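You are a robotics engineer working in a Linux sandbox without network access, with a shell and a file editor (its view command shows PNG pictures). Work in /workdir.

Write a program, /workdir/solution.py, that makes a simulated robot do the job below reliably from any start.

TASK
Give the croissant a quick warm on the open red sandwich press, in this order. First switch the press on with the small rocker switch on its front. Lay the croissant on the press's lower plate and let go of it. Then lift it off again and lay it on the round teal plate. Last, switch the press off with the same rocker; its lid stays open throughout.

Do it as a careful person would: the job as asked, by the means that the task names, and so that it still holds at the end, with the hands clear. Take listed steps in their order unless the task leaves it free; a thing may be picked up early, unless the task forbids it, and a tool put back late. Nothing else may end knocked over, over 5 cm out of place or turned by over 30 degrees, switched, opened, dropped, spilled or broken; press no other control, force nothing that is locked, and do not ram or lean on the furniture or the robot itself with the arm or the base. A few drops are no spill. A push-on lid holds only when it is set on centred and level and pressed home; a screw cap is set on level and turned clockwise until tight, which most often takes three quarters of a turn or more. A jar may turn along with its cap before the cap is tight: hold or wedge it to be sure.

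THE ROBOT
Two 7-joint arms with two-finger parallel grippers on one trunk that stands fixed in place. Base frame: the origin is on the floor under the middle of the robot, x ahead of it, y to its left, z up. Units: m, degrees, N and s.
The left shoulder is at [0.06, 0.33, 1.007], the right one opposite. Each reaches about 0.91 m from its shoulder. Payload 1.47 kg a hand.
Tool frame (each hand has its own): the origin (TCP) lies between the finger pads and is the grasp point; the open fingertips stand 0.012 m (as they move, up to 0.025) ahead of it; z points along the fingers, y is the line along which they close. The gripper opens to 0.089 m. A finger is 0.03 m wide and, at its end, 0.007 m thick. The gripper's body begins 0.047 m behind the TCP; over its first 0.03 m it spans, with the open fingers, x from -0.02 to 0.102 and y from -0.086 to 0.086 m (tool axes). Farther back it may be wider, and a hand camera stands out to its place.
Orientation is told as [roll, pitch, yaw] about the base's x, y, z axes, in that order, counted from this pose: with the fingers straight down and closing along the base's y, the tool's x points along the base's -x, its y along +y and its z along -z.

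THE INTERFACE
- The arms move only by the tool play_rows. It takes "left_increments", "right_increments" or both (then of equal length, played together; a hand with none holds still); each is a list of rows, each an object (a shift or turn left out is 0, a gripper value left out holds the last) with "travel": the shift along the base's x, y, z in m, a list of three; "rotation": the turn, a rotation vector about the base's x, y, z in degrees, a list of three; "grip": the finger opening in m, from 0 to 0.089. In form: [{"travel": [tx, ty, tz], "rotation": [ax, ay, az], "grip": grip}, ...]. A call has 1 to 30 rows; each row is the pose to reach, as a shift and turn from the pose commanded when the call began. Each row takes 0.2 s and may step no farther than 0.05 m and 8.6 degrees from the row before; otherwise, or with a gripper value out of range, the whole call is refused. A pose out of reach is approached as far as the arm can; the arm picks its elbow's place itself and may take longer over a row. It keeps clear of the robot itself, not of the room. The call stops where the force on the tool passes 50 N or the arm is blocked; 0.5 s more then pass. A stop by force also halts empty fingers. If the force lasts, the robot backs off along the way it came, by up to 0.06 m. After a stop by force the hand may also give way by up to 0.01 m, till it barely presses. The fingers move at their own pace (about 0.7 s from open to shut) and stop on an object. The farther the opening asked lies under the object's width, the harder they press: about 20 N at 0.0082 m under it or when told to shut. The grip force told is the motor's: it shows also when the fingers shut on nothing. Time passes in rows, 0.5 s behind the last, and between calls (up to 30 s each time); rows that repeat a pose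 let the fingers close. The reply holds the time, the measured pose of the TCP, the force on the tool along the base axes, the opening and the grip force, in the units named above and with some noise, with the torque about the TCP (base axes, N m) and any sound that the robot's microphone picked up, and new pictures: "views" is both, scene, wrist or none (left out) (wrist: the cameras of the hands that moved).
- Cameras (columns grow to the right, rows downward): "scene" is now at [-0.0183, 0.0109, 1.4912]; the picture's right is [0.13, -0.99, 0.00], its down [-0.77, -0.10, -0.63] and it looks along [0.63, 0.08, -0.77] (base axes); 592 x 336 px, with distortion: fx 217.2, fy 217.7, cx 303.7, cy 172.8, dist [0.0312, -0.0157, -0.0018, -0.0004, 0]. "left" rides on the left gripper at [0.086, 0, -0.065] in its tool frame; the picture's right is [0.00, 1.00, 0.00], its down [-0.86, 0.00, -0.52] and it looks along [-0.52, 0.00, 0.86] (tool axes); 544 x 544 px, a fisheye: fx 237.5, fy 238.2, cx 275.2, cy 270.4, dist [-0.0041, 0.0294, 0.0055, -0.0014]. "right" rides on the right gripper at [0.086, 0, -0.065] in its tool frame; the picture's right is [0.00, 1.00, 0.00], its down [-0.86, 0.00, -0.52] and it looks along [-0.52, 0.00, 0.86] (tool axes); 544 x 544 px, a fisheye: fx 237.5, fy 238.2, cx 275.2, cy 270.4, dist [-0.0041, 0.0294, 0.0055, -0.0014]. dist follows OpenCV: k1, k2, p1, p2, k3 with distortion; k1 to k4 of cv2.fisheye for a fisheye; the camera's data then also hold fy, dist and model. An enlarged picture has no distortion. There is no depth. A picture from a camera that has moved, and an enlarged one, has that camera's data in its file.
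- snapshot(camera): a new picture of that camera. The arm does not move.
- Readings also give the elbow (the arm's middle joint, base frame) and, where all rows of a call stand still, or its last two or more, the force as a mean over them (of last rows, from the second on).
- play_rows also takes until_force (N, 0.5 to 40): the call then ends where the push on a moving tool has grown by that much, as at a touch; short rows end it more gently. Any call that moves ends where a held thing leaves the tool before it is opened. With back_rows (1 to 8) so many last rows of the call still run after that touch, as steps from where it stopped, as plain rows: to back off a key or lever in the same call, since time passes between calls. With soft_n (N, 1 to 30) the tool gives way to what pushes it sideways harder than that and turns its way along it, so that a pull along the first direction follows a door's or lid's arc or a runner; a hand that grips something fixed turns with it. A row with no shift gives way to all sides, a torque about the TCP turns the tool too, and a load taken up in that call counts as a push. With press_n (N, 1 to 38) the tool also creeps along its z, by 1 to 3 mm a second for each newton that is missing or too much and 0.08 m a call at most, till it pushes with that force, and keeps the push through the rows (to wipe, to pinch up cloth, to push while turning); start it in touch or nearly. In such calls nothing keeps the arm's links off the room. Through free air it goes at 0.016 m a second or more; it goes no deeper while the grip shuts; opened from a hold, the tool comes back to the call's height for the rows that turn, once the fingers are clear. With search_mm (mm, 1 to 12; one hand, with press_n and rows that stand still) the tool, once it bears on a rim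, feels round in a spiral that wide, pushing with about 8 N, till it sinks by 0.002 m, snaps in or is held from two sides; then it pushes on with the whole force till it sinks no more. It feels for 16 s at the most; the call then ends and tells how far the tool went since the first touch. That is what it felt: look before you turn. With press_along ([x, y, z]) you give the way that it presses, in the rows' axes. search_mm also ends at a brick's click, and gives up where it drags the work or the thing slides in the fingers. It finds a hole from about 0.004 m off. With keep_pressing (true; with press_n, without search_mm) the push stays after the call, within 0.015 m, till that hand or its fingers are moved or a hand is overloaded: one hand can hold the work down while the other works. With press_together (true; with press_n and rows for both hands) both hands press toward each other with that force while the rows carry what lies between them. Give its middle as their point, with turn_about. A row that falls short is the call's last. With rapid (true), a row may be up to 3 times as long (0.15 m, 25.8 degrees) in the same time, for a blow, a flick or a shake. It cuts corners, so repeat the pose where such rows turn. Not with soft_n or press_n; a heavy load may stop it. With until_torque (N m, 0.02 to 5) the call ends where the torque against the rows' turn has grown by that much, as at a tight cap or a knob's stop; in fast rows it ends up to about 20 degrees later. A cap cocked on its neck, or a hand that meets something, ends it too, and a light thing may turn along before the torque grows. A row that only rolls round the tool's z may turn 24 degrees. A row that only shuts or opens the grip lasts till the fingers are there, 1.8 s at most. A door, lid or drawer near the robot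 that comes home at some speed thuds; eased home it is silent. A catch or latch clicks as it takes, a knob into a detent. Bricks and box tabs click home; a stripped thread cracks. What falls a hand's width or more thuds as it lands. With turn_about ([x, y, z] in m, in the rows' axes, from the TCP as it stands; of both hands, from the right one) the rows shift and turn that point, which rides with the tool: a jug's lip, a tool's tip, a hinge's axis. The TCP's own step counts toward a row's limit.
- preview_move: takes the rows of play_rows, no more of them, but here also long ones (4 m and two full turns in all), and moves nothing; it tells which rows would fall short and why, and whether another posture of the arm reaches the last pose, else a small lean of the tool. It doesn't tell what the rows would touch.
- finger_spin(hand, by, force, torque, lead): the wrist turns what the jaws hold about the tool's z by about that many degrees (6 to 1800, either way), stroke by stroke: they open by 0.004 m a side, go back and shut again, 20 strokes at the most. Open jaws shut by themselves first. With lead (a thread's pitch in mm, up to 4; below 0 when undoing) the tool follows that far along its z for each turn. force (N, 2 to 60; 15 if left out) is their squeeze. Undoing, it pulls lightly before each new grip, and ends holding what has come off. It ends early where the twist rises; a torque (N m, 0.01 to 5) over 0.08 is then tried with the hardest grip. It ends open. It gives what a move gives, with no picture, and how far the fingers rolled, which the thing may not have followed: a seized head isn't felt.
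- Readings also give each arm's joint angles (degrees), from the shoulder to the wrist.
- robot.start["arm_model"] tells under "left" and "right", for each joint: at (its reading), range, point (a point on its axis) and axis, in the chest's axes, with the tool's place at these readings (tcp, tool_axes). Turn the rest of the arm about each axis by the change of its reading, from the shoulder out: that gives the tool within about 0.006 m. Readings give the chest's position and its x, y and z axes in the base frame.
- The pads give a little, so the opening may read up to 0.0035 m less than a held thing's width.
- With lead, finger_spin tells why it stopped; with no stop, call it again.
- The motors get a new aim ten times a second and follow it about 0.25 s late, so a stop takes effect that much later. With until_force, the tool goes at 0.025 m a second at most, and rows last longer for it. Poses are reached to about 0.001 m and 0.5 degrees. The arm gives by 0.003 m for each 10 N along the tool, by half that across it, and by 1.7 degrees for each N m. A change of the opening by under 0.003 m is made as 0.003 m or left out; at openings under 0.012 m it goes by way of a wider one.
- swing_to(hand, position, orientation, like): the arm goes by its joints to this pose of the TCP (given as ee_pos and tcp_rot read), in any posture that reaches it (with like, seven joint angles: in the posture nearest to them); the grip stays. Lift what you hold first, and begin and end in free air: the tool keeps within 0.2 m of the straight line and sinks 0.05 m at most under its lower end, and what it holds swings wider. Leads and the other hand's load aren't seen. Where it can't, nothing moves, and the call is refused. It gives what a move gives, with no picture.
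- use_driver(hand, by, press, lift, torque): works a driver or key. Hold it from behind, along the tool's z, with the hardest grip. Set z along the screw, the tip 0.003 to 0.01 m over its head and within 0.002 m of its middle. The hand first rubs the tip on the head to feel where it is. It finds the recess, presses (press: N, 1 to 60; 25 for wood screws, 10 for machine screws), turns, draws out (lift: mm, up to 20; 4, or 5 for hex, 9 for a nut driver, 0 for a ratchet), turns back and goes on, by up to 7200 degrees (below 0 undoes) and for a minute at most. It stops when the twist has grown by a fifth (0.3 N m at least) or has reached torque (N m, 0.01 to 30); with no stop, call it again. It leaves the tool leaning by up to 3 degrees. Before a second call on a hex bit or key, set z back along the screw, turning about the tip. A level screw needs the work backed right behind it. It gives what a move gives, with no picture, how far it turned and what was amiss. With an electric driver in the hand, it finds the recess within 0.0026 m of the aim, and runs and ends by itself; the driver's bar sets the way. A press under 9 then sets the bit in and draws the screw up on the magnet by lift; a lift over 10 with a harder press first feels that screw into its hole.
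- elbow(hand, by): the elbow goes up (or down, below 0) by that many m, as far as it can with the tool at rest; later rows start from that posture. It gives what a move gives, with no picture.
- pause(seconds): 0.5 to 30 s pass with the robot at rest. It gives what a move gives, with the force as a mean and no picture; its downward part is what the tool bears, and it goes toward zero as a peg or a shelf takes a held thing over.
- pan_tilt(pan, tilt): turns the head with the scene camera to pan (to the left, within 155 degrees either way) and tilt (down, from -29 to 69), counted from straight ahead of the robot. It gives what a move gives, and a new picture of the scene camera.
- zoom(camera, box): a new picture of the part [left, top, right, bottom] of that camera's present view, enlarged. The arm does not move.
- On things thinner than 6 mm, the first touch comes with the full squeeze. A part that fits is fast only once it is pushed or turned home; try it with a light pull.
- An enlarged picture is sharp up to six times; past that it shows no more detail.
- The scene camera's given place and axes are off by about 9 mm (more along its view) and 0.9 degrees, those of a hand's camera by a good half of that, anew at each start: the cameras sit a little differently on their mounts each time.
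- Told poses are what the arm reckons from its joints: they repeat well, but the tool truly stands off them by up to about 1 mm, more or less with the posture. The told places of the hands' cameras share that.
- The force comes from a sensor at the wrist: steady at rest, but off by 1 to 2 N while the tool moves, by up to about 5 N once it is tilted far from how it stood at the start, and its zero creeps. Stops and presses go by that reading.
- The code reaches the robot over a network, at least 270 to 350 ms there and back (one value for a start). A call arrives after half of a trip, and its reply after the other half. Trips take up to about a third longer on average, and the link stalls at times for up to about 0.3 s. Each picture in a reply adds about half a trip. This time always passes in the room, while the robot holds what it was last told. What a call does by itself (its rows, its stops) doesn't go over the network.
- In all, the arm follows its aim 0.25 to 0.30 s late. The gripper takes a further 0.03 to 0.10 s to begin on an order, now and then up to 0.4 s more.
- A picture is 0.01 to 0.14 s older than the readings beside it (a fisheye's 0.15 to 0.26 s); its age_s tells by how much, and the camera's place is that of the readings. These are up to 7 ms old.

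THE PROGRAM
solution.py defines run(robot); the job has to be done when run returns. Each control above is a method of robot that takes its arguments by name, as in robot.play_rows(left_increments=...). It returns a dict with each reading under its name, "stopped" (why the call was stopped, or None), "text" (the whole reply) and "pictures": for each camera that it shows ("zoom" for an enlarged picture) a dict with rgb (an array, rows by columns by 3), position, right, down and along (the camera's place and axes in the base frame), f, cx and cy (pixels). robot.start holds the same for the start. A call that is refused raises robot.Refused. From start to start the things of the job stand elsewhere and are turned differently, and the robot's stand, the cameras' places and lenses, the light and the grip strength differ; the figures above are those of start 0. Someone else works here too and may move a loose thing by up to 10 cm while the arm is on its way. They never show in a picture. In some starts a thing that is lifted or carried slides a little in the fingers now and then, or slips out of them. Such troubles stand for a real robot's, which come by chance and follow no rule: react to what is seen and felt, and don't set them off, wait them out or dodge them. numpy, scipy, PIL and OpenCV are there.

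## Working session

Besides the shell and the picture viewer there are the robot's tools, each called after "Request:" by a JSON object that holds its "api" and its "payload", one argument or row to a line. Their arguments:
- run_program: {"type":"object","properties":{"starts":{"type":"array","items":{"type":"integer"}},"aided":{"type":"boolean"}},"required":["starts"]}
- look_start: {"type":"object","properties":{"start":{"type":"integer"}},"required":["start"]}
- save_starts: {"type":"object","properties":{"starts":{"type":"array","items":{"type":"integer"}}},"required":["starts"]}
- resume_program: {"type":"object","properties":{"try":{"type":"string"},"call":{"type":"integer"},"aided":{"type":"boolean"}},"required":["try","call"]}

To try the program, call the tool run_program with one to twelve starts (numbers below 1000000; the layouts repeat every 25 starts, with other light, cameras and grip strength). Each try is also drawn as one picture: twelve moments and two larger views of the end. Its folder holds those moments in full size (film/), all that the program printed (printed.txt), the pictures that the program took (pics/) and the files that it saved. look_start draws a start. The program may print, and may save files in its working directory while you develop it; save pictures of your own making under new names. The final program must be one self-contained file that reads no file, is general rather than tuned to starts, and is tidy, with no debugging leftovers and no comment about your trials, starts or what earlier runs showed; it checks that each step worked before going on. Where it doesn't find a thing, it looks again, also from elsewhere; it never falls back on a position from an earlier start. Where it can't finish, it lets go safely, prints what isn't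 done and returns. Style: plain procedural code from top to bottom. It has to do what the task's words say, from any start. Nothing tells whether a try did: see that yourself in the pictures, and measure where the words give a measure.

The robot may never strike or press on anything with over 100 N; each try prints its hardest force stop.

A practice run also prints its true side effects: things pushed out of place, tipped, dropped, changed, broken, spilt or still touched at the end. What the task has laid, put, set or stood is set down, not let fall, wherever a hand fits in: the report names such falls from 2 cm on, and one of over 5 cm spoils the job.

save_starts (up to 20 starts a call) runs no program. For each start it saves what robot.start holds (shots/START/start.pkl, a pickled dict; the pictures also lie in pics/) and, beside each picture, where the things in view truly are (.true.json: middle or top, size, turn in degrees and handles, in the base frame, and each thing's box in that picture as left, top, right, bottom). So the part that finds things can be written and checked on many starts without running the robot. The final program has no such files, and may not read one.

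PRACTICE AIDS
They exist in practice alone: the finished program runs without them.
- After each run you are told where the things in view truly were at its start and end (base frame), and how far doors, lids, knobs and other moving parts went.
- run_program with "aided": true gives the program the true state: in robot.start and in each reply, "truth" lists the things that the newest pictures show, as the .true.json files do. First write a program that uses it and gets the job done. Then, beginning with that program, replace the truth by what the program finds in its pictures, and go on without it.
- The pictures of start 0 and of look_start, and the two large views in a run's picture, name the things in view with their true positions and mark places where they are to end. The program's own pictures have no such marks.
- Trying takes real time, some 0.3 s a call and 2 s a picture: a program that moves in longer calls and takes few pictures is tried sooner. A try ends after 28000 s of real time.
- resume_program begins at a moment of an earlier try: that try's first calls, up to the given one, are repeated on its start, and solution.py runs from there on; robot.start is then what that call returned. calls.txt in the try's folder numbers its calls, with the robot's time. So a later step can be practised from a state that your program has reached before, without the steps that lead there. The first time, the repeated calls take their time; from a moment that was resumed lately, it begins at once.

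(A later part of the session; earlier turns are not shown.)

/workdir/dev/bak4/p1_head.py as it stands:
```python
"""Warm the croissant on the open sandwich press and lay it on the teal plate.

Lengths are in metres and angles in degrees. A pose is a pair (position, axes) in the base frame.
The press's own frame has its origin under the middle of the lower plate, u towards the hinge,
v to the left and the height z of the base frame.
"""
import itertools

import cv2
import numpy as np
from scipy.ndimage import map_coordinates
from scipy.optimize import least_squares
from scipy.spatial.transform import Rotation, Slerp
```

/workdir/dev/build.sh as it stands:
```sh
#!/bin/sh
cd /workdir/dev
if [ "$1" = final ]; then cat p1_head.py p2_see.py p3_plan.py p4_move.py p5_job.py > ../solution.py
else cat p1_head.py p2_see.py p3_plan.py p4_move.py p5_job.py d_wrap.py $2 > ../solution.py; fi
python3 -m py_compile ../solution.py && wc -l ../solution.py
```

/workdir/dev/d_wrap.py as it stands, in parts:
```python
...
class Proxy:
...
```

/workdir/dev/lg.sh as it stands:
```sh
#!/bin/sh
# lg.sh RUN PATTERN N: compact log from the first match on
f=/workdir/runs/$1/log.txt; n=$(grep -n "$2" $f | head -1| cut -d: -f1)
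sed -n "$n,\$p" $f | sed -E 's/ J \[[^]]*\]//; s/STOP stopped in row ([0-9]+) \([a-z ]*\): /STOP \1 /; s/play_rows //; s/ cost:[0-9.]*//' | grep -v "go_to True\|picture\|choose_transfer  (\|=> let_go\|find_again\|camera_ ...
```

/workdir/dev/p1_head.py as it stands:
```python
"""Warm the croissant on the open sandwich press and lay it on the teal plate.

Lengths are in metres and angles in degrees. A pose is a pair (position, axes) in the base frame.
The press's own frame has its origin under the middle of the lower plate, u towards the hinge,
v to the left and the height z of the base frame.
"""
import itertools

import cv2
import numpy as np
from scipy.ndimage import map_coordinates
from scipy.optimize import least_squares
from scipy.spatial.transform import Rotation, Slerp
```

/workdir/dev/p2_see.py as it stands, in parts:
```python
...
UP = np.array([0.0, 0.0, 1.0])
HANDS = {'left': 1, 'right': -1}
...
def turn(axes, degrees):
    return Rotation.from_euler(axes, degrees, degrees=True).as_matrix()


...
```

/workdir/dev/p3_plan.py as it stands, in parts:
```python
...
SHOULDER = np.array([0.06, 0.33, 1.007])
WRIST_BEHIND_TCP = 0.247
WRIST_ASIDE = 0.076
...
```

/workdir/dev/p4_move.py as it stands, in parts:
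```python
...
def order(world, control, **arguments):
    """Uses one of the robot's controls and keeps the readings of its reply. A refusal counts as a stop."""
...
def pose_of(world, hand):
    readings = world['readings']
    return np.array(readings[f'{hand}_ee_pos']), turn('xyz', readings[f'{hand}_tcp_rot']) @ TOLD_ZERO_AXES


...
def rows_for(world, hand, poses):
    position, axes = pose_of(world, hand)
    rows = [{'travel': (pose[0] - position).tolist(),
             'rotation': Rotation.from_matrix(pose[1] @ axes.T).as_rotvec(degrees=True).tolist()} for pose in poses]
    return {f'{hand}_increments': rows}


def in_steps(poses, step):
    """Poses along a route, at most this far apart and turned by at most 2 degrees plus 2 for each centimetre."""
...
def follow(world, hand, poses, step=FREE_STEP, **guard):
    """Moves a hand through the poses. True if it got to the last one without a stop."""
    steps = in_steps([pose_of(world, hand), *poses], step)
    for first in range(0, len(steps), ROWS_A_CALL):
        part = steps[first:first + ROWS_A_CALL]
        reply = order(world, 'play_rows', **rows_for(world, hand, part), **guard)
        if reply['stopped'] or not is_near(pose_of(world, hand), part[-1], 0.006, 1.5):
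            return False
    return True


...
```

```bash
cd /workdir/dev; cat > t_sq.py <<'E'
import re,glob,os,sys
for d in sorted(glob.glob('/workdir/runs/0*')):
    n=int(os.path.basename(d)[:3])
    if n<int(sys.argv[1]) or not os.path.exists(d+'/log.txt'): continue
    L=open(d+'/log.txt').read().split('\n')
    g='';cur=None
    for l in L:
        m=re.search(r'=> choose_transfer \((\w+),.*\[\s*(\d+\.[^\]]*)\]',l)
        if m: g=m[1][0]+re.sub(r'[ .]+',',',m[2].strip(' .'))
        m=re.search(r'GRASP (.*)',l)
        if m: g=m[1][:30]
        if re.match(r'\s*squeeze ',l): cur=[]
        elif cur is not None:
            if '=> squeeze' in l:
                if len(sys.argv)>2 or len(cur)>2 or any('!' in c for c in cur): print(os.path.basename(d),g,' '.join(cur))
                cur=None
            else:
                m=re.search(r' w (\S+) (\S+) ',l)
                if m: cur.append(f"[{float(m[1])*1000:.1f}/{m[2]}{'!' if 'STOP' in l else ''}]")
                m=re.search(r'pause \w+ (\S+) (\S+)',l)
                if m: cur.append(f"{float(m[1])*1000:.1f}/{m[2]}")
E
python3 t_sq.py 22 | cut -c1-200; python3 t_sq.py 22 all | wc -l
```

```text
025_start213 r180,42,20,10 [59.7/6.5!] 60.0/8.0
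027_start0 l180,35,0,0 [59.2/2.3] 59.2/2.0 [56.4/4.8] 56.4/3.7
027_start0 l180,35,0,0 [58.4/2.5] 56.4/1.4 56.8/2.2
027_start0 l180,35,0,0 [59.2/2.4] 58.4/1.0 [56.0/3.3] 56.0/2.7
027_start0 l180,35,0,0 [56.8/0.5] 56.8/0.6 [53.6/1.7] 53.2/0.5 [51.2/1.7] 51.2/1.4
027_start0 l180,35,0,0 [56.4/0.7] 56.4/0.7 [53.6/2.3] 53.2/1.3 [51.2/2.9] 51.2/3.0
027_start0 l180,35,0,0 [56.8/0.5] 56.8/0.4 [53.6/1.1] 53.2/0.2 [51.2/2.2] 51.2/1.6
027_start0 l180,35,0,0 [59.2/2.6] 58.4/1.1 [56.0/3.2] 55.6/2.8
027_start0 l180,35,0,0 [56.8/1.1] 56.8/0.4 [53.6/2.0] 53.6/2.0 [51.2/2.9] 51.2/3.1
027_start0 l180,35,0,0 [54.7/0.0] 56.8/0.5 56.8/0.2 [53.6/5.1] 53.6/1.0 [51.2/1.4] 51.2/1.5
027_start0 l180,35,0,0 [56.8/1.4] 56.8/0.5 [54.0/2.5] 53.6/1.7 [51.7/3.1] 51.9/2.7
027_start0 l180,35,0,0 [58.8/1.5] 58.0/0.6 [55.2/1.8] 55.2/1.6 [53.6/3.1] 53.6/2.2
027_start0 l180,35,0,0 [56.8/1.6] 56.8/1.5 [54.5/2.9] 54.0/2.2
027_start0 l180,35,0,0 [58.8/1.4] 58.0/0.2 [56.4/1.8] 56.0/0.8 [53.2/2.8] 53.2/2.6
027_start0 l180,35,0,0 [56.8/0.1] 56.8/0.5 [53.6/1.3] 53.2/1.3 [51.2/1.2] 51.2/1.5
027_start0 l180,35,0,0 [58.8/1.7] 58.0/0.7 [56.0/2.0] 56.0/1.4 [53.2/2.0] 52.8/1.3
027_start0 l180,35,0,0 [56.4/1.8] 56.4/1.0 [53.6/3.2] 53.2/1.7 [51.2/4.2] 50.8/3.4
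027_start0 l180,35,0,0 [55.2/1.4] 54.7/1.9 54.7/1.3 [51.7/3.3] 51.7/2.8
027_start0 l180,35,0,0 [56.4/1.2] 56.4/1.1 [53.6/2.7] 53.6/1.4 [51.2/3.3] 51.2/3.3
027_start0 l180,35,0,0 [56.8/0.1] 56.8/0.1 [53.6/1.1] 53.2/0.1 [51.2/1.6] 51.2/0.9
027_start0 l180,35,0,0 [57.3/1.5] 57.3/1.0 [54.7/3.7] 54.5/2.9
027_start0 l180,35,0,0 [56.8/1.8] 56.8/1.7 [55.2/3.2] 54.7/2.7
027_start0 l180,35,0,0 [57.3/1.0] 57.3/0.8 [54.7/3.5] 54.5/2.1
027_start0 l180,35,0,0 [57.3/1.2] 57.5/2.0 [54.5/2.7] 54.0/1.1 [51.7/3.6] 51.7/2.0
027_start0 l180,35,0,0 [56.8/0.3] 56.8/0.6 [54.0/2.0] 53.6/1.3 [51.2/3.5] 51.2/2.8
027_start0 l180,35,0,0 [56.0/0.4] 56.4/0.6 [52.8/0.9] 52.8/0.9 [50.8/1.8] 50.8/1.6
027_start0 l180,35,0,0 [56.4/0.6] 56.4/0.4 [53.2/2.5] 53.2/1.7 [51.2/3.0] 51.2/2.6
027_start0 l180,35,0,0 [55.6/0.0] 55.6/0.2 [53.2/1.0] 53.2/1.0 [50.0/1.6] 50.0/1.6
027_start0 l180,35,0,0 [56.8/0.4] 56.8/0.0 [53.6/0.8] 53.6/0.9 [51.7/2.3] 51.2/1.6
027_start0 l180,35,0,0 [57.3/1.9] 56.8/1.3 [54.5/3.1] 54.5/2.5
027_start0 l180,35,0,0 [59.2/2.2] 58.8/1.5 [56.4/3.4] 56.0/2.0 [54.0/4.1] 53.6/3.2
027_start0 l180,35,0,0 [56.8/1.5] 56.8/1.9 [53.6/2.0] 53.6/2.0 [51.2/3.2] 50.8/3.1
027_start0 l180,35,0,0 [58.8/1.7] 58.4/0.1 [55.6/2.8] 55.2/2.2
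027_start0 l180,35,0,0 [57.3/0.6] 57.5/1.7 [53.6/1.1] 53.6/2.0 [51.2/3.5] 51.2/2.9
027_start0 l180,35,0,0 [56.8/1.1] 56.8/0.3 [54.0/2.1] 53.6/1.7 [51.7/3.3] 51.7/3.4
027_start0 l180,35,0,0 [58.8/3.2] 58.4/1.7 [56.0/3.6] 55.6/2.3
027_start0 l180,35,0,0 [57.3/1.6] 56.8/1.2 [54.5/3.0] 54.5/2.6
027_start0 l180,35,0,0 [56.4/1.3] 56.4/0.3 [53.6/2.1] 53.2/1.7 [51.2/3.5] 51.2/3.3
027_start0 l180,35,0,0 [58.4/1.0] 58.0/0.2 [56.0/2.1] 56.0/1.2 [53.6/3.4] 53.2/2.2
027_start1 r180,15,-20,0 [65.1/2.3] 57.7/3.1 58.1/2.8
027_start1 r180,15,-20,0 [61.1/7.5] 59.6/5.5 59.6/5.5
027_start1 r180,15,-20,0 [59.6/7.9!] 54.8/0.1 57.0/2.8 57.0/3.2
027_start1 r180,15,-20,0 [57.0/2.5] 57.0/1.7 [54.4/3.5!] 54.4/3.2
027_start1 r180,15,-20,0 [57.0/2.4] 57.0/1.6 [53.3/4.5] 53.3/4.0
027_start1 r180,15,-20,0 [57.0/2.1] 57.0/1.4 [53.3/3.6] 53.3/3.6
027_start1 r180,15,-20,0 [58.8/7.3!] 57.3/2.6 57.3/2.3
027_start1 r180,15,-20,0 [60.7/7.2] 59.2/2.9 59.6/3.7
027_start1 r180,15,-20,0 [58.8/2.8] 58.8/1.8 [57.0/5.4!] 55.9/3.0 55.9/3.4
027_start2 r180,0,0,0 [56.9/2.9] 56.9/2.0 [54.4/3.9] 54.4/3.8
027_start2 r180,0,0,0 [61.2/8.6] 59.2/1.6 59.2/2.8
027_start2 r180,0,0,0 [57.2/1.8!] 57.2/1.9 [54.0/3.4] 54.0/2.4
027_start2 r180,0,0,0 [56.9/1.9] 56.3/1.5 [53.6/2.8] 53.6/2.7
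027_start2 r180,0,0,0 [58.3/4.6] 59.6/0.2 56.3/2.4 56.3/1.8 [54.4/3.0] 54.4/2.5
027_start2 r180,0,0,0 [56.9/2.2] 56.9/1.8 [54.0/3.9] 54.0/3.3
027_start2 r180,0,0,0 [56.9/1.5] 56.9/1.9 [54.0/3.5] 54.0/3.9
027_start2 r180,0,0,0 [58.0/2.8] 58.0/1.6 [54.4/3.3] 54.4/3.1
027_start2 r180,0,0,0 [58.9/3.2] 58.9/1.7 [56.0/3.9] 56.0/3.4
027_start2 r180,0,0,0 [58.3/2.1] 58.3/1.6 [55.6/4.5] 55.6/3.8
027_start2 r180,0,0,0 [66.4/0.3] 57.2/1.5 57.2/2.4
027_start2 r180,0,0,0 [60.8/12.4!] 57.2/2.7 57.2/2.1
027_start4 r180,49,10,10 [61.2/6.6] 60.0/3.8 60.0/4.0
027_start4 r180,49,10,10 [59.7/3.4] 59.1/2.0 [57.3/4.3] 56.7/2.9
027_start4 r180,49,10,10 [59.7/6.0] 58.5/3.4 58.5/3.7
027_start4 r180,49,10,10 [57.3/2.8] 57.3/1.9 [54.9/3.3] 54.9/3.5
029_start1 r180,15,-20,0 57.0/1.9 [54.0/4.2] 54.0/3.6
029_start1 r180,15,-20,0 [58.8/7.9!] 57.3/3.3 57.3/2.7
029_start1 r180,15,-20,0 [58.5/4.7] 57.3/2.5 57.7/2.8
029_start1 r180,15,-20,0 [51.4/13.1!] 57.7/2.1 57.7/2.5
029_start1 r180,15,-20,0 57.7/1.9 [54.8/3.7] 54.8/3.8
029_start1 r180,15,-20,0 [60.3/7.1] 58.8/4.7 58.8/4.7
029_start1 r180,15,-20,0 [57.0/2.5] 57.0/1.9 [53.6/3.5] 53.6/4.3
029_start1 r180,15,-20,0 [56.2/1.4] 56.2/0.9 [50.7/19.3!] 53.6/1.4 53.6/1.5 [53.6/1.9!] 52.9/1.3 [48.8/0.1] 47.4/3.5 47.4/4.3
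029_start1 r180,15,-20,0 [57.0/0.7] 57.0/0.4 [53.3/2.1] 53.3/1.3 [53.3/8.0!] 51.1/2.3 51.1/1.9 [49.6/9.0!] 49.6/6.2
029_start1 r180,15,-20,0 [58.1/0.4] 57.7/0.4 [55.9/3.4!] 55.1/1.1 [52.5/3.2] 52.2/2.5
029_start1 r180,15,-20,0 52.2/2.0 [49.6/4.3] 49.6/3.9
029_start1 r180,15,-20,0 [58.1/0.6] 58.1/0.9 [54.8/2.1] 54.4/0.8 [52.5/2.8] 52.5/2.5
029_start1 r180,15,-20,0 [57.3/0.3] 57.0/0.0 [52.5/0.9] 52.5/0.9 [50.0/1.9] 50.0/1.3 [48.1/2.8] 48.1/2.4
029_start1 r180,15,-20,0 [55.9/0.1] 55.9/0.1 [53.3/0.5] 53.3/0.7 [50.0/1.5] 49.6/1.2 [49.6/7.7!] 47.7/2.7 47.7/2.2
029_start1 r180,15,-20,0 [57.3/0.6] 57.3/0.7 [53.3/2.4] 52.9/2.0 [50.7/2.8] 50.7/2.7
029_start1 r180,15,-20,0 [58.5/1.8] 58.1/0.6 [54.4/0.6!] 54.4/1.2 [52.5/2.7] 52.2/2.4
029_start1 r180,15,-20,0 52.2/1.8 [49.6/3.8] 49.6/3.4
029_start1 r180,15,-20,0 [58.5/0.2] 58.1/0.3 [55.1/2.4] 54.8/1.4 [52.9/2.7] 52.5/2.5
029_start1 r180,15,-20,0 [57.0/0.2] 57.0/0.5 [52.9/2.1] 52.9/2.1
029_start1 r180,15,-20,0 52.5/1.7 [44.8/14.2!] 49.2/0.2 49.2/0.5 [45.9/2.8] 45.9/1.5 [43.7/0.0] 46.2/9.5 44.0/2.5 44.0/2.6
029_start1 r180,15,-20,0 [57.0/0.1] 57.0/0.1 [53.6/1.2] 53.6/0.9 [50.3/2.7] 50.3/2.3
029_start1 r180,15,-20,0 50.3/2.0 [48.5/3.5] 48.5/4.0
029_start1 r180,15,-20,0 [58.1/0.4] 58.1/0.3 [55.1/1.0] 55.1/0.2 [52.2/1.8] 51.4/1.3 [49.2/1.3] 49.2/1.0 [46.6/3.3] 46.6/3.4
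029_start1 r180,15,-20,0 [57.0/0.0] 57.0/0.0 [51.1/19.6] 53.6/0.3 53.6/0.3 [50.3/2.2] 50.3/0.7 [50.3/7.2!] 48.5/1.9 48.5/2.0 [44.8/4.3] 44.8/3.9
029_start1 r180,15,-20,0 [55.5/0.1] 55.5/0.0 [52.5/0.4] 52.5/0.2 [50.0/0.8] 49.6/0.4 [46.2/2.2] 46.2/1.0 [44.8/2.9] 44.8/3.2
029_start1 r180,15,-20,0 [58.1/0.0] 58.1/0.1 [54.4/2.1] 54.4/0.7 [52.5/2.1] 52.2/2.2
029_start1 r180,15,-20,0 [56.2/1.4] 56.2/1.3 [52.9/10.6] 53.6/0.8 [50.0/1.4] 50.0/1.7 [48.1/2.8] 48.1/2.1
029_start1 r180,15,-20,0 [58.5/1.2] 58.5/0.8 [55.1/3.0] 54.8/1.9 [53.6/7.0!] 54.4/6.8
029_start1 r180,15,-20,0 [57.0/0.1] 57.0/0.0 [54.0/0.0] 54.0/0.1 [50.3/1.3] 50.3/0.8 [47.4/2.1] 47.4/1.9 [45.1/3.2] 45.1/3.5
029_start1 r180,15,-20,0 [55.9/0.3!] 55.9/0.4 [53.6/1.5] 53.6/1.0 [50.3/2.9] 50.3/2.7
029_start1 r180,15,-20,0 [58.5/0.9] 58.1/0.8 [55.1/2.5] 54.8/2.0 [57.0/12.5!] 52.5/3.3 52.5/3.0
029_start1 r180,15,-20,0 [58.5/0.7] 58.1/0.3 [55.1/2.2] 54.8/1.5 [54.0/6.2!] 52.9/1.9 52.9/2.3
029_start1 r180,15,-20,0 52.2/0.0 [49.6/0.7!] 49.6/0.8 [45.5/3.3] 45.5/3.0
029_start1 r180,15,-20,0 [57.3/0.3] 57.3/0.6 [53.3/3.1] 52.9/1.2 [50.7/3.2] 50.7/2.4
029_start1 r180,15,-20,0 50.0/1.7 [46.2/4.0] 46.2/3.0
029_start2 r180,15,0,0 [56.3/1.6] 56.3/1.1 [52.7/1.9] 52.7/1.5 [50.8/3.2] 51.1/2.7
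029_start2 r180,15,0,0 [56.9/0.0] 56.9/0.0 [53.3/1.3] 53.6/1.3 [50.8/1.6] 50.8/1.5 [48.1/2.5] 48.1/2.2
029_start2 r180,15,0,0 [56.0/0.4] 56.0/0.1 [53.3/1.9] 53.3/0.6 [49.7/1.0] 49.7/0.6 [47.5/2.6] 47.5/2.4
029_start2 r180,15,0,0 [59.2/3.0] 58.3/1.4 [55.6/2.9] 55.3/2.2
029_start2 r180,15,0,0 [57.2/1.1] 57.2/0.9 [54.0/2.6] 54.0/2.4
029_start2 r180,15,0,0 [56.9/1.2] 56.9/0.8 [54.0/3.5] 54.0/3.0
029_start2 r180,15,0,0 [56.9/1.1!] 56.9/0.8 [53.6/2.4] 53.6/2.1
029_start2 r180,15,0,0 [58.9/3.0] 58.3/1.0 [55.6/3.5] 55.6/2.9
029_start2 r180,15,0,0 [56.3/0.9!] 56.9/0.8 [53.3/1.5] 53.3/1.7 [51.1/3.1] 51.7/2.5
029_start2 r180,15,0,0 [56.9/0.6] 56.9/0.1 [53.3/1.3] 53.3/0.7 [50.8/1.4] 50.8/1.2 [48.1/2.9] 48.1/3.2
029_start2 r180,15,0,0 [58.0/3.7] 59.9/8.1 57.6/3.4 57.2/2.1
029_start2 r180,15,0,0 [56.9/2.0] 56.3/1.5 [54.0/4.4] 53.6/2.6
029_start2 r180,15,0,0 [58.9/2.3] 58.3/1.1 [55.6/3.0] 55.6/2.8
029_start2 r180,15,0,0 [58.3/1.7] 58.0/0.7 [55.3/3.2] 55.3/2.8
029_start2 r180,15,0,0 [55.3/1.8] 55.3/0.6 55.3/0.7 [50.4/1.1] 50.4/1.0 [48.4/1.9] 48.4/2.3
029_start2 r180,15,0,0 [58.9/1.8] 58.3/0.8 [55.3/2.9] 55.3/2.1
029_start2 r180,15,0,0 [58.9/2.7] 58.3/1.0 [55.6/3.0] 55.6/2.2
029_start2 r180,15,0,0 [58.9/2.3] 58.3/0.6 [55.3/2.6] 55.3/2.4
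029_start2 r180,15,0,0 55.3/1.4 [52.7/4.7] 52.7/3.7
029_start2 r180,15,0,0 [57.2/0.0] 57.2/0.6 [53.3/0.7] 53.3/0.6 [50.8/1.6] 50.8/1.5 [48.1/2.3] 48.1/3.0
029_start2 r180,15,0,0 [56.9/0.6] 56.9/0.7 [53.6/1.5] 53.6/2.0 [50.8/1.0] 50.8/1.4 [47.5/2.0] 48.1/2.5
029_start2 r180,15,0,0 [56.0/1.5] 55.6/0.6 [53.6/2.1] 53.6/1.8 [50.8/3.6] 50.8/3.1
029_start2 r180,15,0,0 [57.2/3.0] 56.9/0.9 [54.0/3.0] 54.0/2.3
029_start2 r180,15,0,0 [56.3/1.2] 56.3/1.9 [54.4/2.6] 54.4/2.4
029_start2 r180,15,0,0 54.4/1.9 [52.0/4.2] 52.0/3.7
029_start2 r180,15,0,0 [55.6/0.4] 55.6/0.0 [53.3/0.6] 52.7/0.7 [49.7/1.6] 49.7/1.6 [47.5/2.2] 47.5/2.6
029_start2 r180,15,0,0 [58.9/2.6] 58.3/1.0 [55.6/3.9] 55.6/2.5
029_start2 r180,15,0,0 [56.3/1.0] 56.3/1.0 [52.7/1.5] 52.7/1.5 [50.8/2.5] 50.8/2.4
029_start2 r180,15,0,0 [56.0/0.1] 56.0/0.3 [53.3/0.6] 53.3/1.1 [49.7/1.4] 49.7/1.4 [47.5/1.8] 47.5/2.8
029_start2 r180,15,0,0 [56.9/0.4] 56.9/0.6 [53.3/1.0] 52.7/0.4 [50.4/1.0] 50.8/2.0 [47.5/2.4] 47.5/2.6
029_start2 r180,15,0,0 [57.2/2.1] 56.9/1.3 [54.0/3.0] 54.0/3.2
029_start2 r180,15,0,0 [55.6/1.1] 55.6/0.6 [53.3/0.4] 53.3/0.5 [50.0/1.9] 50.0/2.5
029_start2 r180,15,0,0 49.7/1.1 [46.8/3.5] 46.8/3.0
029_start2 r180,15,0,0 [58.3/2.1] 58.3/1.1 [55.3/3.1] 55.3/2.9
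029_start2 r180,15,0,0 [57.2/1.2!] 56.9/0.8 [54.0/2.9] 54.0/2.2
029_start2 r180,15,0,0 [55.6/0.9] 55.6/0.7 [53.3/1.4] 53.3/0.9 [50.8/2.7] 50.8/1.9 [47.5/2.3] 47.5/2.5
030_start305 l180,0,10,0 [57.1/3.4] 57.1/2.0 [54.7/4.2] 54.7/3.9
031_start400 l0,42,0,0 [56.8/2.9!] 56.8/1.8 [56.0/5.9!] 52.4/7.1 62.4/0.7 52.0/3.5 52.0/4.1
031_start400 l0,49,0,0 [56.0/1.0] 56.0/1.3 [54.0/2.6!] 54.0/2.4
031_start400 l0,0,10,-10 [55.6/1.6] 55.6/0.8 [53.6/2.2] 53.6/1.4 [53.2/7.5!] 50.8/1.0 50.8/1.1 [48.4/1.2!] 48.4/1.7
031_start409 l180,55,0,-20 [58.8/1.5] 58.3/0.9 [55.2/1.3!] 54.7/0.8 [52.1/2.1] 51.6/2.3
031_start411 l0,49,0,0 [56.8/2.7] 56.8/1.9 [54.5/1.1] 53.5/2.8 53.5/2.2
031_start412 l0,55,0,-20 [60.0/6.4] 58.8/2.8 58.8/2.2
381
```

```bash
cd /workdir/dev; f=/workdir/runs/031_start410/log.txt; n=$(grep -n "choose_transfer (" $f | head -1 | cut -d: -f1); sed -n "$n,\$p" $f | grep -v "picture\|find_\|track_\|camera_shift" | sed -E 's/STOP stopped in row ([0-9]+) \([a-z ]*\): /STOP \1 /; s/play_rows //; s/ F \[[^]]*\]//' | cut -c1-260 | sed 's/^ *//' | head -75
```

```text
=> choose_transfer (right,437,<[0.7936, -0.0703, 0.985] [170, 0, 0]>) [180.  49.   0.   0.] 
#32 t59.8 right n13 <[0.5728, -0.5077, 0.9966] [1, -49, 180]> w 0.0887 0.2 J [45, -15, -60, 138, 48, 3, -67, 57, -398, 1297] C[28, -17, -70] y1 t0 foot0.9 
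go_to True  
reach_round  right 437
#34 t63.6 right n10 <[0.5809, -0.5226, 0.9741] [-1, -49, -180]> w 0.0887 0.0 J [65, -17, -80, 136, 53, 0, -74, 75, -420, 1290] C[20, -1, -47] y1 t0 foot0.9 
#36 t67.8 right n14 <[0.5886, -0.5218, 0.9546] [0, -49, -180]> w 0.0887 0.1 J [77, -20, -91, 135, 51, -4, -75, 88, -440, 1282] C[12, -2, -28] y1 t0 foot0.9 
#38 t72.0 right n14 <[0.596, -0.5215, 0.9361] [2, -49, 180]> w 0.0887 0.1 J [84, -25, -97, 135, 49, -8, -77, 98, -466, 1269] C[5, -3, -9] y1 t0 foot0.9 
=> reach_round True  
squeeze  right 437
#40 t73.9 right n1 <[0.596, -0.521, 0.9371] [2, -49, 180]> w 0.0573 3.8 J [84, -25, -97, 135, 49, -8, -77, 98, -466, 1269] C[6, -1, -10] y1 t0 foot0.9 
#41 t75.2 pause right 0.0577 3.7 [-1.47, 0.19, 4.36] 
=> squeeze True  
lift  right
#43 t77.7 right n6 <[0.5962, -0.5212, 0.9614] [2, -49, 180]> w 0.0573 3.0 J [78, -19, -92, 134, 50, -2, -74, 91, -437, 1283] C[7, -1, -10] y1 t0 foot0.924 
looks_held True 0.98 
=> lift True  
carry_to  right 437 <[0.7936, -0.0703, 0.985] [170, 0, 0]> grill_goals
#45 t85.2 right n28 <[0.7442, -0.1666, 1.0212] [-8, -49, 180]> w 0.0573 3.6 J [175, -67, -92, 56, 68, -76, -118, 334, -300, 1120] C[7, 0, -11] y-8 t0 foot0.983 
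#46 t86.2 right n7 <[0.7447, -0.1669, 1.0205] [-8, -49, 180]> w 0.0573 3.0 J [175, -67, -93, 57, 68, -76, -118, 334, -301, 1120] C[6, 0, -12] y-8 t0 foot0.982 
choose_goal  right 437 ([490..<[0.8141, -0.0406, 0.985] [-10, 0, 0]>],arr)
#47 preview right hand would fall short: row 2, 3, 4, 5, 6, 7, 8, 9, 10, 11, 12, 13, 14, 15, 16, 17, 18, 19, 20, 21, 22, 23, 24, 25, 26, 27 (row 2: joint 1 at its end (1 is at the shoulder); short by 0.003 m and 0.0 degrees; another posture of the arm 
#48 preview right hand would fall short: row 2, 3, 4, 5, 6, 7, 8, 9, 10, 11, 12, 13, 14, 15, 16, 17, 18, 19, 20, 21, 22, 23, 24, 25, 26, 27 (row 2: joint 1 at its end (1 is at the shoulder); short by 0.004 m and 0.0 degrees; another posture of the arm 
#49 preview right hand would fall short: row 2, 3, 4, 5, 6, 7, 8, 9, 10, 11, 12, 13, 14, 15, 16, 17, 18, 19, 20, 21, 22, 23, 24, 25, 26, 27 (row 2: joint 1 at its end (1 is at the shoulder); short by 0.003 m and 0.0 degrees; another posture of the arm 
#50 preview right hand would fall short: row 2, 3, 4, 5, 6, 7, 8, 9, 10, 11, 12, 13, 14, 15, 16, 17, 18, 19, 20, 21, 22, 23, 24, 25, 26, 27 (row 2: joint 1 at its end (1 is at the shoulder); short by 0.003 m and 1.0 degrees; another posture of the arm 
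#51 preview right hand would fall short: row 2, 3, 4, 5, 6, 7, 8, 9, 10, 11, 12, 13, 14, 15, 16, 17, 18, 19, 20, 21, 22, 23, 24, 25, 26, 27 (row 2: joint 1 at its end (1 is at the shoulder); short by 0.004 m and 0.0 degrees; another posture of the arm 
#52 preview right hand would fall short: row 2, 3, 4, 5, 6, 7, 8, 9, 10, 11, 12, 13, 14, 15, 16, 17, 18, 19, 20, 21, 22, 23, 24, 25, 26, 27 (row 2: joint 1 at its end (1 is at the shoulder); short by 0.004 m and 0.0 degrees; another posture of the arm 
=> choose_goal None  
choose_goal  right 437 ([108..<[0.5795, -0.0165, 0.927] [-10, 0, 0]>],arr)
=> choose_goal <[0.5732, -0.3765, 0.927] [170, 0, 0]>  
#54 t93.8 right n21 <[0.5662, -0.3747, 0.9611] [-10, -49, -179]> w 0.0573 3.0 J [110, -67, -76, 136, 66, -76, -93, 200, -561, 1133] C[6, 0, -12] y-10 t3 foot0.919 
=> carry_to None  
set_down  right 437
#55 t98.0 right n19 <[0.5663, -0.3755, 0.9401] [-10, -49, -179]> w 0.0573 3.5 J [111, -68, -79, 137, 63, -75, -91, 202, -562, 1127] C[6, -1, -12] y-11 t3 foot0.899 STOP 17 the force on the tool changed by as much as was asked; the commanded pose now 
=> set_down True  
let_go  right 437
#56 t99.5 right n1 <[0.5664, -0.3755, 0.9401] [-11, -49, -179]> w 0.0887 0.1 J [111, -68, -79, 137, 63, -75, -90, 204, -561, 1127] C[6, -1, -13] y-11 t0 foot0.9 
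#57 t102.0 right n9 <[0.5443, -0.3715, 1.0012] [-11, -49, -180]> w 0.0887 0.0 J [106, -61, -69, 136, 76, -74, -94, 176, -552, 1168] C[28, -1, -74] y-11 t0 foot0.9 
=> let_go None  
=> transfer True  (2.3s)
transfer  grill_goals
choose_transfer  ([490..<[0.8141, -0.0406, 0.985] [-10, 0, 0]>],arr)
#59 preview right hand would fall short: row 24, 25, 26, 27, 28, 29 (row 24: the arm is stretched; short by 0.03 m and 0.0 degrees; another posture of the arm reaches the last pose)
#60 preview right hand would fall short: row 22, 23, 24, 25, 26, 27, 28, 29 (row 22: joint 1 at its end (1 is at the shoulder); short by 0.016 m and 0.0 degrees; another posture of the arm reaches the last pose)
=> choose_transfer (right,437,<[0.7936, -0.0703, 0.985] [170, 0, 0]>) [180.  49.   0.   0.] 
#63 t105.9 right n1 <[0.5459, -0.3726, 0.9966] [-10, -49, 180]> w 0.0887 0.0 J [106, -60, -70, 136, 75, -74, -93, 176, -552, 1168] C[27, -1, -70] y-11 t0 foot0.9 
go_to True  
reach_round  right 437
#65 t109.5 right n9 <[0.5534, -0.3739, 0.9745] [-11, -49, 180]> w 0.0887 0.0 J [108, -61, -74, 137, 71, -73, -90, 185, -550, 1163] C[19, -1, -47] y-11 t0 foot0.9 
#67 t113.6 right n14 <[0.5593, -0.3749, 0.9549] [-11, -49, -180]> w 0.0887 0.1 J [109, -62, -78, 137, 68, -72, -88, 191, -552, 1156] C[13, -1, -28] y-11 t0 foot0.9 
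#69 t117.8 right n14 <[0.5674, -0.3764, 0.9358] [-10, -49, 180]> w 0.0887 0.1 J [110, -63, -81, 138, 64, -71, -88, 196, -554, 1148] C[5, -1, -9] y-11 t0 foot0.9 
=> reach_round True  
squeeze  right 437
#71 t119.9 right n1 <[0.5674, -0.3766, 0.9367] [-10, -49, 180]> w 0.0573 3.1 J [110, -63, -81, 138, 64, -71, -88, 196, -554, 1148] C[6, 0, -10] y-11 t0 foot0.9 
#72 t121.2 pause right 0.0577 3.7 [-2.0, -0.07, 4.43] 
=> squeeze True  
lift  right
#74 t123.9 right n6 <[0.5679, -0.3767, 0.9606] [-10, -49, 180]> w 0.0573 3.2 J [109, -62, -77, 136, 68, -71, -91, 191, -551, 1156] C[5, 0, -10] y-11 t0 foot0.924 
looks_held True 0.96 
=> lift True  
FAKE SLIP {'which': 1, 'at': 0.0038037023876357568, 'n': 1} [-0.11776608 -0.10561504  1.01161061]
#76 t128.6 right n17 <[0.6907, -0.203, 1.0206] [-10, -49, -180]> w 0.0573 3.3 J [158, -57, -95, 86, 75, -75, -100, 311, -374, 1161] C[6, -1, -12] y-11 t2 foot0.981 
#77 t130.0 right n1 <[0.6908, -0.2032, 1.0207] [-10, -49, -179]> w 0.0887 0.1 J [158, -57, -95, 86, 75, -75, -100, 310, -375, 1162] C[-35, -21, -69] y-53 t85 foot0.873 
#78 t131.6 right n4 <[0.6907, -0.2031, 1.0704] [-10, -49, -179]> w 0.0887 0.0 J [161, -55, -93, 77, 79, -77, -108, 304, -359, 1175]  
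#79 t133.0 right n1 <[0.6907, -0.203, 1.0703] [-10, -49, -179]> w 0.0561 0.1 J [161, -55, -93, 77, 79, -77, -108, 304, -359, 1175]  
set_down  right 437
looks_held False 0.16 
looks_held False 0.16 
looks_held False 0.16 
=> set_down False  
let_go  right 437
#83 t136.0 right n1 <[0.6907, -0.203, 1.0703] [-10, -49, -179]> w 0.0887 0.0 J [161, -55, -93, 77, 79, -77, -108, 304, -359, 1175]  
#84 t138.6 right n9 <[0.6685, -0.1995, 1.1318] [-10, -49, -179]> w 0.0887 0.1 J [163, -50, -90, 70, 83, -82, -114, 291, -345, 1195]  
=> let_go None  
=> transfer False  (1.7s)
transfer  grill_goals
```

```bash
cd /workdir/dev; cat > x9.py <<'E'

def run(robot):
    world = {'robot': Proxy(robot), 'readings': robot.start}
    print(robot.start['right_joint angles'], robot.start['right_elbow'])
    goal = (np.array([0.79, -0.07, 1.02]), pose_of(world, 'right')[1])
    for by in (0.1, 0.3, 0.3):
        r = order(world, 'elbow', hand='right', by=by)
        print(r['text'][:300]); print(r['right_joint angles'], r['right_elbow'], r['right_ee_pos'], r['time_s'])
        print(order(world, 'preview_move', **rows_for(world, 'right', in_steps([pose_of(world, 'right'), goal], 0.015)))['text'][:300])
    print(follow(world, 'right', [goal], 0.015), world['readings']['right_joint angles'], world['readings']['right_elbow'])
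E
./build.sh dev x9.py; sed -n 44,48p /workdir/runs/031_start410/calls.txt | cut -c1-200; python3 - <<'E'
import pickle
s=pickle.load(open('/workdir/shots/0/start.pkl','rb'))
for j in s['arm_model']['right']['joints'] if 'joints' in s['arm_model']['right'] else [s['arm_model']['right']]: print(j)
E
```

```text
1224 ../solution.py
44 78.0 s snapshot
45 85.2 s play_rows
46 86.2 s play_rows
47 86.6 s preview_move
48 86.9 s preview_move
{'at': [-52.96, -12.2, 5.2, 97.17, 1.09, 95.0, 132.16], 'range': [[-175.0, 175.0], [-116.0, 118.0], [-175.0, 175.0], [-3.0, 181.0], [-175.0, 175.0], [-95.0, 178.0], [-175.0, 175.0]], 'point': [[0.06, -0.33, 0.0], [0.06, -0.33, 0.0], [0.0227, -0.2806, 0.2864], [0.0573, -0.3185, 0.2974], [0.2831, -0.5653, 0.4043], [0.2831, -0.5653, 0.4043], [0.3341, -0.6215, 0.3073]], 'axis': [[0.0, 0.0, 1.0], [0.7982, 0.6023, 0.0], [-0.1273, 0.1687, 0.9774], [0.7417, 0.6705, -0.0191], [0.6693, -0.7379, 0.0868], [0.7407, 0.6719, -0.0002], [-0.0004, 0.0001, -1.0]], 'slides': [False, False, False, False, False, False, False], 'tcp': [0.3341, -0.6215, 0.1575], 'tool_axes': [[-1.0, -0.0008, 0.0004], [-0.0008, 1.0, 0.0001], [-0.0004, 0.0001, -1.0]]}
```

Request:
{"api": "resume_program", "payload": {
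  "try": "031_start410",
  "call": 46,
  "aided": true
}}

```text
start 410: the program ran to its end; ended at 92 s after 7 calls; force stops 0; side effects: treat croissant is still touched; picture: runs/032_start410/film.png
truly, at the start (base frame, m): sandwich press switch middle [0.699, -0.21, 0.928], turned to -7.0 degrees (shut -7.0, open 7.0); croissant middle [0.601, -0.524, 0.927], turned 1.0 degrees; second sandwich press plate top [0.819, -0.1, 0.958], turned -90.0 degrees; teal plate middle [0.805, 0.192, 0.908], turned 176.0 degrees
truly, at the end (base frame, m): sandwich press switch middle [0.699, -0.21, 0.927], turned to 7.0 degrees (shut -7.0, open 7.0); croissant middle [0.751, -0.168, 1.01], turned -8.0 degrees; second sandwich press plate top [0.819, -0.1, 0.958], turned -90.0 degrees; teal plate middle [0.805, 0.192, 0.908], turned 176.0 degrees; sandwich press middle [0.836, -0.1, 0.934], turned -90.0 degrees; sandwich press plate middle [0.999, -0.1, 1.106], turned to 100.0 degrees (shut 0.0, open 100.0); sandwich press cord middle [1.04, -0.235, 0.928]; sandwich press plug middle [1.087, -0.3, 1.06], turned -90.0 degrees; toaster browning dial middle [0.671, 0.37, 0.938], turned to 100.0 degrees (shut 0.0, open 250.0); toaster lever middle [0.781, 0.4, 1.026], slid to -0.0 (shut 0.0, open 0.076)
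truly, parts that move: sandwich press switch turns from -7 (shut) to 7 (open) degrees: -7 at the start, -7 to 7 on the way, 7 at the end; toaster browning dial turns from 0 (shut) to 250 (open) degrees: 100 at the start, 100 to 100 on the way, 100 at the end; toaster lever slides from 0 (shut) to 76 (open) mm: -0 at the start, -0 to -0 on the way, -0 at the end; sandwich press plate turns from 0 (shut) to 100 (open) degrees: 100 at the start, 100 to 100 on the way, 100 at the end; mini oven door turns from 0 (shut) to 88 (open) degrees: -0 at the start, -0 to -0 on the way, -0 at the end; utensil drawer slides from 0 (shut) to 420 (open) mm: 0 at the start, 0 to 0 on the way, 0 at the end; mini oven timer dial turns from 0 (shut) to 270 (open) degrees: 0 at the start, 0 to 0 on the way, 0 at the end; mini oven temperature dial turns from 0 (shut) to 270 (open) degrees: -0 at the start, -0 to -0 on the way, -0 at the end
[175.2, -66.9, -92.7, 56.7, 67.8, -75.8, -117.6] [0.3341, -0.3011, 1.12]
time_s: 87.4
left_ee_pos: [0.3799, 0.4197, 1.22]
left_tcp_rot: [0.1, 44.9, 175.1]
left_contact_force: [-0.3, 0.0, 0.0]
left_ft_torque: [-0.01, -0.03, 0.01]
left_gripper_width: 0.0887
left_gripper_force: 0.0
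left_joint angles: [-4.9, -56.9, -12.2, 136.0, 5.1, 57.7, -21.7]
left_elbow: [-0.1571, 0.3231
[175.2, -66.9, -92.7, 56.7, 67.8, -75.8, -117.6] [0.3341, -0.3011, 1.12] [0.7446, -0.1667, 1.0206] 87.4
right hand would fall short: row 1, 2, 3, 4, 5, 6, 7, 8 (row 1: joint 1 at its end (1 is at the shoulder); short by 0.013 m and 0.0 degrees; another posture of the arm reaches the last pose)
time_s: 88.8
left_ee_pos: [0.3799, 0.4197, 1.22]
left_tcp_rot: [0.1, 44.9, 175.1]
left_contact_force: [-0.2, 0.0, -0.2]
left_ft_torque: [-0.02, -0.04, 0.0]
left_gripper_width: 0.0887
left_gripper_force: 0.1
left_joint angles: [-4.9, -56.9, -12.2, 136.0, 5.1, 57.7, -21.7]
left_elbow: [-0.1571, 0.3231
[175.2, -66.9, -92.7, 56.7, 67.8, -75.8, -117.6] [0.3341, -0.3011, 1.12] [0.7446, -0.1667, 1.0206] 88.8
right hand would fall short: row 1, 2, 3, 4, 5, 6, 7, 8 (row 1: joint 1 at its end (1 is at the shoulder); short by 0.013 m and 0.0 degrees; another posture of the arm reaches the last pose)
time_s: 90.2
left_ee_pos: [0.3799, 0.4196, 1.22]
left_tcp_rot: [0.1, 44.9, 175.1]
left_contact_force: [-0.2, 0.1, -0.1]
left_ft_torque: [-0.02, -0.03, 0.0]
left_gripper_width: 0.0887
left_gripper_force: 0.0
left_joint angles: [-4.9, -56.9, -12.2, 136.0, 5.1, 57.7, -21.7]
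left_elbow: [-0.1571, 0.3231
[175.2, -66.9, -92.7, 56.7, 67.8, -75.8, -117.6] [0.3341, -0.3011, 1.12] [0.7446, -0.1668, 1.0206] 90.2
right hand would fall short: row 1, 2, 3, 4, 5, 6, 7, 8 (row 1: joint 1 at its end (1 is at the shoulder); short by 0.013 m and 0.0 degrees; another posture of the arm reaches the last pose)
False [175.2, -66.9, -92.7, 56.7, 67.8, -75.8, -117.6] [0.3341, -0.3011, 1.12]
```

```bash
cd /workdir/dev; cat > t_bend.py <<'E'
import re,glob,os,sys,numpy as np
exec(open('p1_head.py').read()+open('p2_see.py').read()+open('p3_plan.py').read())
def pred(hand,p,A):
    S=SHOULDER*[1,HANDS[hand],1]; al=A[:,2]; fl=p-WRIST_BEHIND_TCP*al
    i=S-fl; i-=al*(i@al); i/=np.linalg.norm(i); W=fl+WRIST_ASIDE*i
    d=np.linalg.norm(W-S); n=(W-S)/d; a=(d*d+.298**2-.351**2)/(2*d); h=np.sqrt(max(.298**2-a*a,0))
    u=UP-n*(n@UP); u/=np.linalg.norm(u); E=S+a*n+h*u
    return (E-fl)@i,d
for d in sorted(glob.glob('/workdir/runs/0*')):
    n=int(os.path.basename(d)[:3])
    if n<int(sys.argv[1]) or n in(27,29,32) or not os.path.exists(d+'/log.txt'): continue
    out=[];last=None
    for l in open(d+'/log.txt'):
        m=re.search(r'#\d+ t\S+ \w+ (left|right) n\d+ <(\[.*?\]) (\[.*?\])>.* J (\[.*?\])',l)
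        if m: last=m
        if ('=> reach_round True' in l or '=> carry_to' in l) and last:
            p,e,J=map(eval,last.groups()[1:]); r,dd=pred(last[1],np.array(p),turn('ZYX',e))
            out.append(f"{'G' if 'reach' in l else 'c'}{last[1][0]}{r*1000:.0f}:{J[5]},{J[0]}")
    print(os.path.basename(d),' '.join(out))
E
python3 t_bend.py 20 | cut -c1-170
```

```text
020_start13 
021_start13 
022_start22 
023_start201 Gr358:49,-17 cr388:57,3 Gr344:36,-25 Gr279:24,20 cr193:9,32
023_start202 Gr212:15,-4 Gr296:28,-15 cr370:44,31 Gl278:36,12 Gl278:36,12 Gl278:36,12 Gl278:36,13 Gl285:36,14 Gl285:37,14 Gl291:37,15 Gl289:37,15
023_start203 Gr333:55,-2 cr308:31,29 Gr231:17,24
023_start204 Gr304:33,-24 Gr188:20,-30 cr354:54,6 Gl271:35,11 cl182:21,-11
023_start205 Gl418:69,-15 Gl417:71,-24 cl420:71,-35
023_start206 Gr409:78,-26 Gr320:37,-36 cr355:55,9 Gr366:76,-23 cr354:63,-2 Gl277:36,12 cl187:22,-12
024_start202 Gr215:16,-5 Gr219:12,8 cr368:44,27 Gl323:51,12 cl192:30,-24
024_start203 Gr305:45,-4 cr308:30,25 Gr228:15,21 Gl158:-1,-114 Gl30:-21,-137
024_start205 Gl420:69,-14 Gl416:69,-24 cl425:78,-36 Gl296:28,-55 cl236:14,-107
024_start206 
025_start201 Gr360:50,-17 cr387:57,3 Gr345:35,-25 cr241:18,33
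025_start206 Gr411:75,-21 cr399:64,-8 Gl335:41,24 cl184:8,54
025_start208 Gr387:88,-2 cr236:19,52 Gr229:21,37 cr252:23,58
025_start213 Gr383:65,-8 Gr373:61,-4 Gr395:68,2 cr302:47,6 Gl308:31,15 cl153:2,-8
025_start223 Gr249:15,-137 cr328:35,-140 Gl268:28,15 cl128:4,-1
025_start226 Gr360:54,-25 cr389:61,-1 Gr329:33,-30 cr194:11,30
025_start231 Gr412:75,-20 cr397:64,-7 Gl333:43,24 cl184:9,54
030_start300 Gl252:17,34 cl298:26,24 Gl213:10,37 cl319:31,25 Gl305:28,25 cl177:4,19
030_start301 Gr359:53,-25 cr388:61,-1 Gr356:39,-27 cr255:23,27
030_start302 Gr199:11,-5 cr370:46,19 Gl317:51,11 cl191:30,-24
030_start303 Gr284:38,-8 cr303:28,27 Gr220:12,25 cr237:15,48
030_start304 Gr264:25,-38 cr357:50,1 Gl272:36,10 cl180:22,-14
030_start305 Gl418:69,-15 cl413:63,-33 Gl414:69,-18 cl426:78,-36 Gl298:28,-55 cl266:21,-70 Gl424:77,-78 cl413:64,-110 Gl280:35,-130 cl354:54,-138 Gl282:37,-134 cl333:44,-
030_start306 Gr412:75,-20 cr391:62,-8 Gl331:40,25 cl184:7,55
030_start307 Gr128:-4,-18 cr354:45,21 Gl281:36,12 cl140:11,-17
030_start308 Gr388:87,-4 cr325:62,15 Gr371:49,-113 cr310:32,-135 Gr227:15,-133 cr247:20,-124
030_start309 Gr234:14,-93 cr312:30,-141 Gr301:28,-140 cr290:27,-121
030_start313 Gr413:62,-155 cr420:67,-158 Gr394:52,-146 cr339:39,-138 Gl312:34,15 cl153:2,-12
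030_start323 Gr348:-67,-36 cr353:-73,58 Gl398:61,-85 cl314:34,-134 Gl301:30,-134 cl201:10,-130
031_start400 Gl250:17,35 cl322:31,26 Gl245:17,27 Gl425:72,13 cl425:73,18
031_start402 Gr156:12,9 cr177:4,36 Gr170:18,42 Gr158:16,47 cr354:43,60 Gl280:35,14 cl237:31,-5
031_start403 Gr305:46,1 cr313:33,26 Gr235:17,22
031_start404 Gr252:28,-31 cr371:55,3 Gl325:52,12
031_start407 Gr200:8,-26 cr369:49,14 Gl311:50,10 Gl405:67,-14 cl417:73,-14
031_start409 Gr239:32,-30 cr312:42,-5 Gr297:39,-4 Gl112:17,15 cl26:2,2
031_start410 Gr120:-8,84 cr67:-76,110 Gr36:-71,110
031_start411 Gl405:70,45 cl272:31,47 Gl258:27,46 Gl125:8,43 cl141:5,55
031_start412 Gr385:78,-6 cr304:32,40 Gr220:16,38 Gl50:-22,41 cl279:36,52
031_start414 Gr214:39,-50 cr283:49,-40 Gr203:37,-47 Gr247:37,-47 cr369:61,-4 Gl313:49,13 cl179:27,-23
```

```bash
cd /workdir/dev; for s in 402 403 404 409 412; do echo == $s; ./lg.sh 031_start$s "FAKE SLIP" 400 | grep -A14 "FAKE SLIP" | grep "FAKE\|find_croissant\|^#" | tail -4; grep "find_press" /workdir/runs/031_start$s/log.txt | tail -1;  grep "find_plate {" /workdir/runs/031_start$s/log.txt | sed -n 3p; done; cat t_pics.py; ./lg.sh 031_start402 "FAKE SLIP" 400 | grep -B3 -m1 push_clear
```

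```text
== 402
#71 t115.8 right n1 <[0.671, -0.2532, 1.0606] [18, -42, 180]> F [0.1, 0.2, 0.0] w 0.056 0.0  
#75 t119.0 right n1 <[0.671, -0.2532, 1.0606] [18, -42, 180]> F [0.1, 0.4, 0.0] w 0.0887 0.1  
#76 t121.7 right n9 <[0.6528, -0.258, 1.123] [18, -42, 180]> F [0.1, 0.5, -0.1] w 0.0887 0.1  
find_croissant {frame:<[0.6792, -0.2551, 0.927] [18, 0, 0]> fit:1} ERR [2.2, 0.9, -0.0] 0.5 
    find_press {frame:<[0.8188, -0.0512, -0.0] [0, 0, 0]> fit:0.88920534} ERR [-0.2, -1.2] 
  find_plate {middle:[0.7966, 0.23, 0.906] fit:1} ERR [0.6, -13.0] 
== 403
#69 t125.9 right n1 <[0.7228, 0.1422, 1.0667] [37, -49, -180]> F [0.4, 1.3, -2.4] w 0.0561 0.1  
#73 t128.6 right n1 <[0.7228, 0.1422, 1.0667] [37, -49, -180]> F [0.6, 1.3, -2.5] w 0.0887 0.0  
#74 t131.3 right n9 <[0.7054, 0.1291, 1.1282] [37, -49, -180]> F [0.5, 1.4, -2.6] w 0.0887 0.1  
find_croissant {frame:<[0.7449, 0.139, 0.927] [-172, 0, 0]> fit:0.9333} ERR [5.9, 0.0, -0.0] 1.4 
    find_press {frame:<[0.8216, -0.0516, -0.0] [-1, 0, 0]> fit:0.89982927} ERR [2.6, -1.6] 
  find_plate {middle:[0.6513, 0.2579, 0.906] fit:0.9306} ERR [-24.7, 8.9] 
== 404
#78 t146.9 left n1 <[0.7802, 0.1409, 1.067] [7, -49, 180]> F [-0.3, 0.3, 0.2] w 0.056 0.2  
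#82 t150.1 left n1 <[0.7802, 0.1408, 1.067] [7, -49, 180]> F [-0.2, 0.1, 0.0] w 0.0888 0.2  
#83 t152.7 left n9 <[0.7586, 0.1388, 1.1291] [7, -49, 180]> F [-0.2, -0.1, -0.2] w 0.0888 0.0  
find_croissant {frame:<[0.7907, 0.131, 0.9271] [4, 0, 0]> fit:0.9789} ERR [3.7, -2.0, -9.9] 2.5 
    find_press {frame:<[0.8208, -0.0514, -0.0] [0, 0, 0]> fit:0.89707243} ERR [1.8, -1.4] 
  find_plate {middle:[0.7788, 0.2309, 0.906] fit:1} ERR [1.8, -13.1] 
== 409
#69 t127.0 right n1 <[0.6991, 0.1572, 1.0564] [33, -42, 180]> F [-0.3, -0.2, -0.3] w 0.0559 0.1 C[1, -34, -123] y-164 t90 foot0.898 
#73 t130.1 right n1 <[0.6991, 0.1572, 1.0563] [33, -42, 180]> F [-0.3, 0.1, -0.3] w 0.0888 0.1 C[1, -34, -123] y-164 t90 foot0.898 
#74 t132.7 right n9 <[0.6838, 0.1466, 1.1183] [33, -42, 180]> F [0.1, 0.0, -0.3] w 0.0888 0.0  
find_croissant {frame:<[0.719, 0.1303, 0.9269] [-164, 0, 0]> fit:0.9498} ERR [-0.0, 1.3, -6.1] -0.2 
    find_press {frame:<[0.8183, -0.0511, -0.0] [-1, 0, 0]> fit:0.89785826} ERR [-0.7, -1.1] 
  find_plate {middle:[0.6627, 0.2308, 0.906] fit:1} ERR [-1.3, -3.2] 
== 412
#70 t130.4 right n1 <[0.7392, 0.1247, 1.0667] [33, -49, -180]> F [0.0, -0.8, 0.2] w 0.056 0.1 C[16, -1, -128] y180 t26 foot0.889 
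#74 t133.2 right n1 <[0.7392, 0.1246, 1.0666] [33, -49, -180]> F [0.0, -0.9, 0.3] w 0.0888 0.1 C[16, -1, -128] y180 t26 foot0.889 
#75 t135.8 right n9 <[0.7213, 0.1131, 1.1283] [33, -49, 180]> F [0.0, -0.7, 0.5] w 0.0888 0.0  
find_croissant {frame:<[0.7554, 0.1331, 0.937] [179, -15, 0]> fit:0.4836} ERR [2.4, 0.1, -2.0] -1.0 
    find_press {frame:<[0.8179, -0.0472, 0.0] [1, 0, 0]> fit:0.8966856} ERR [-1.1, 2.8] 
  find_plate {middle:[0.7253, 0.2415, 0.906] fit:1} ERR [15.3, 11.5] 
exec(open('p1_head.py').read()+open('p2_see.py').read())
import pickle,sys
ims=[]
for spec in sys.argv[1:]:
    run,n=spec.split(':'); D=pickle.load(open(f'../runs/{run}/data.pkl','rb'))
    d=[d for d in D if d['n']==int(n)][0]; pic=with_colours(d['pic']); im=pic['rgb'].copy()
    for o in outlines(pic,'crust',60):
        im[o[:,1],o[:,0]]=(0,0,255)
    ims.append(cv2.resize(im,(480,480*im.shape[0]//im.shape[1])))
H=max(i.shape[0] for i in ims)
cv2.imwrite('/tmp/m.png',np.hstack([np.pad(i,((0,H-i.shape[0]),(0,0),(0,0))) for i in ims])[:,:,::-1])
transfer  plate_goals
=> choose_transfer None  
=> choose_transfer None  
push_clear 
```

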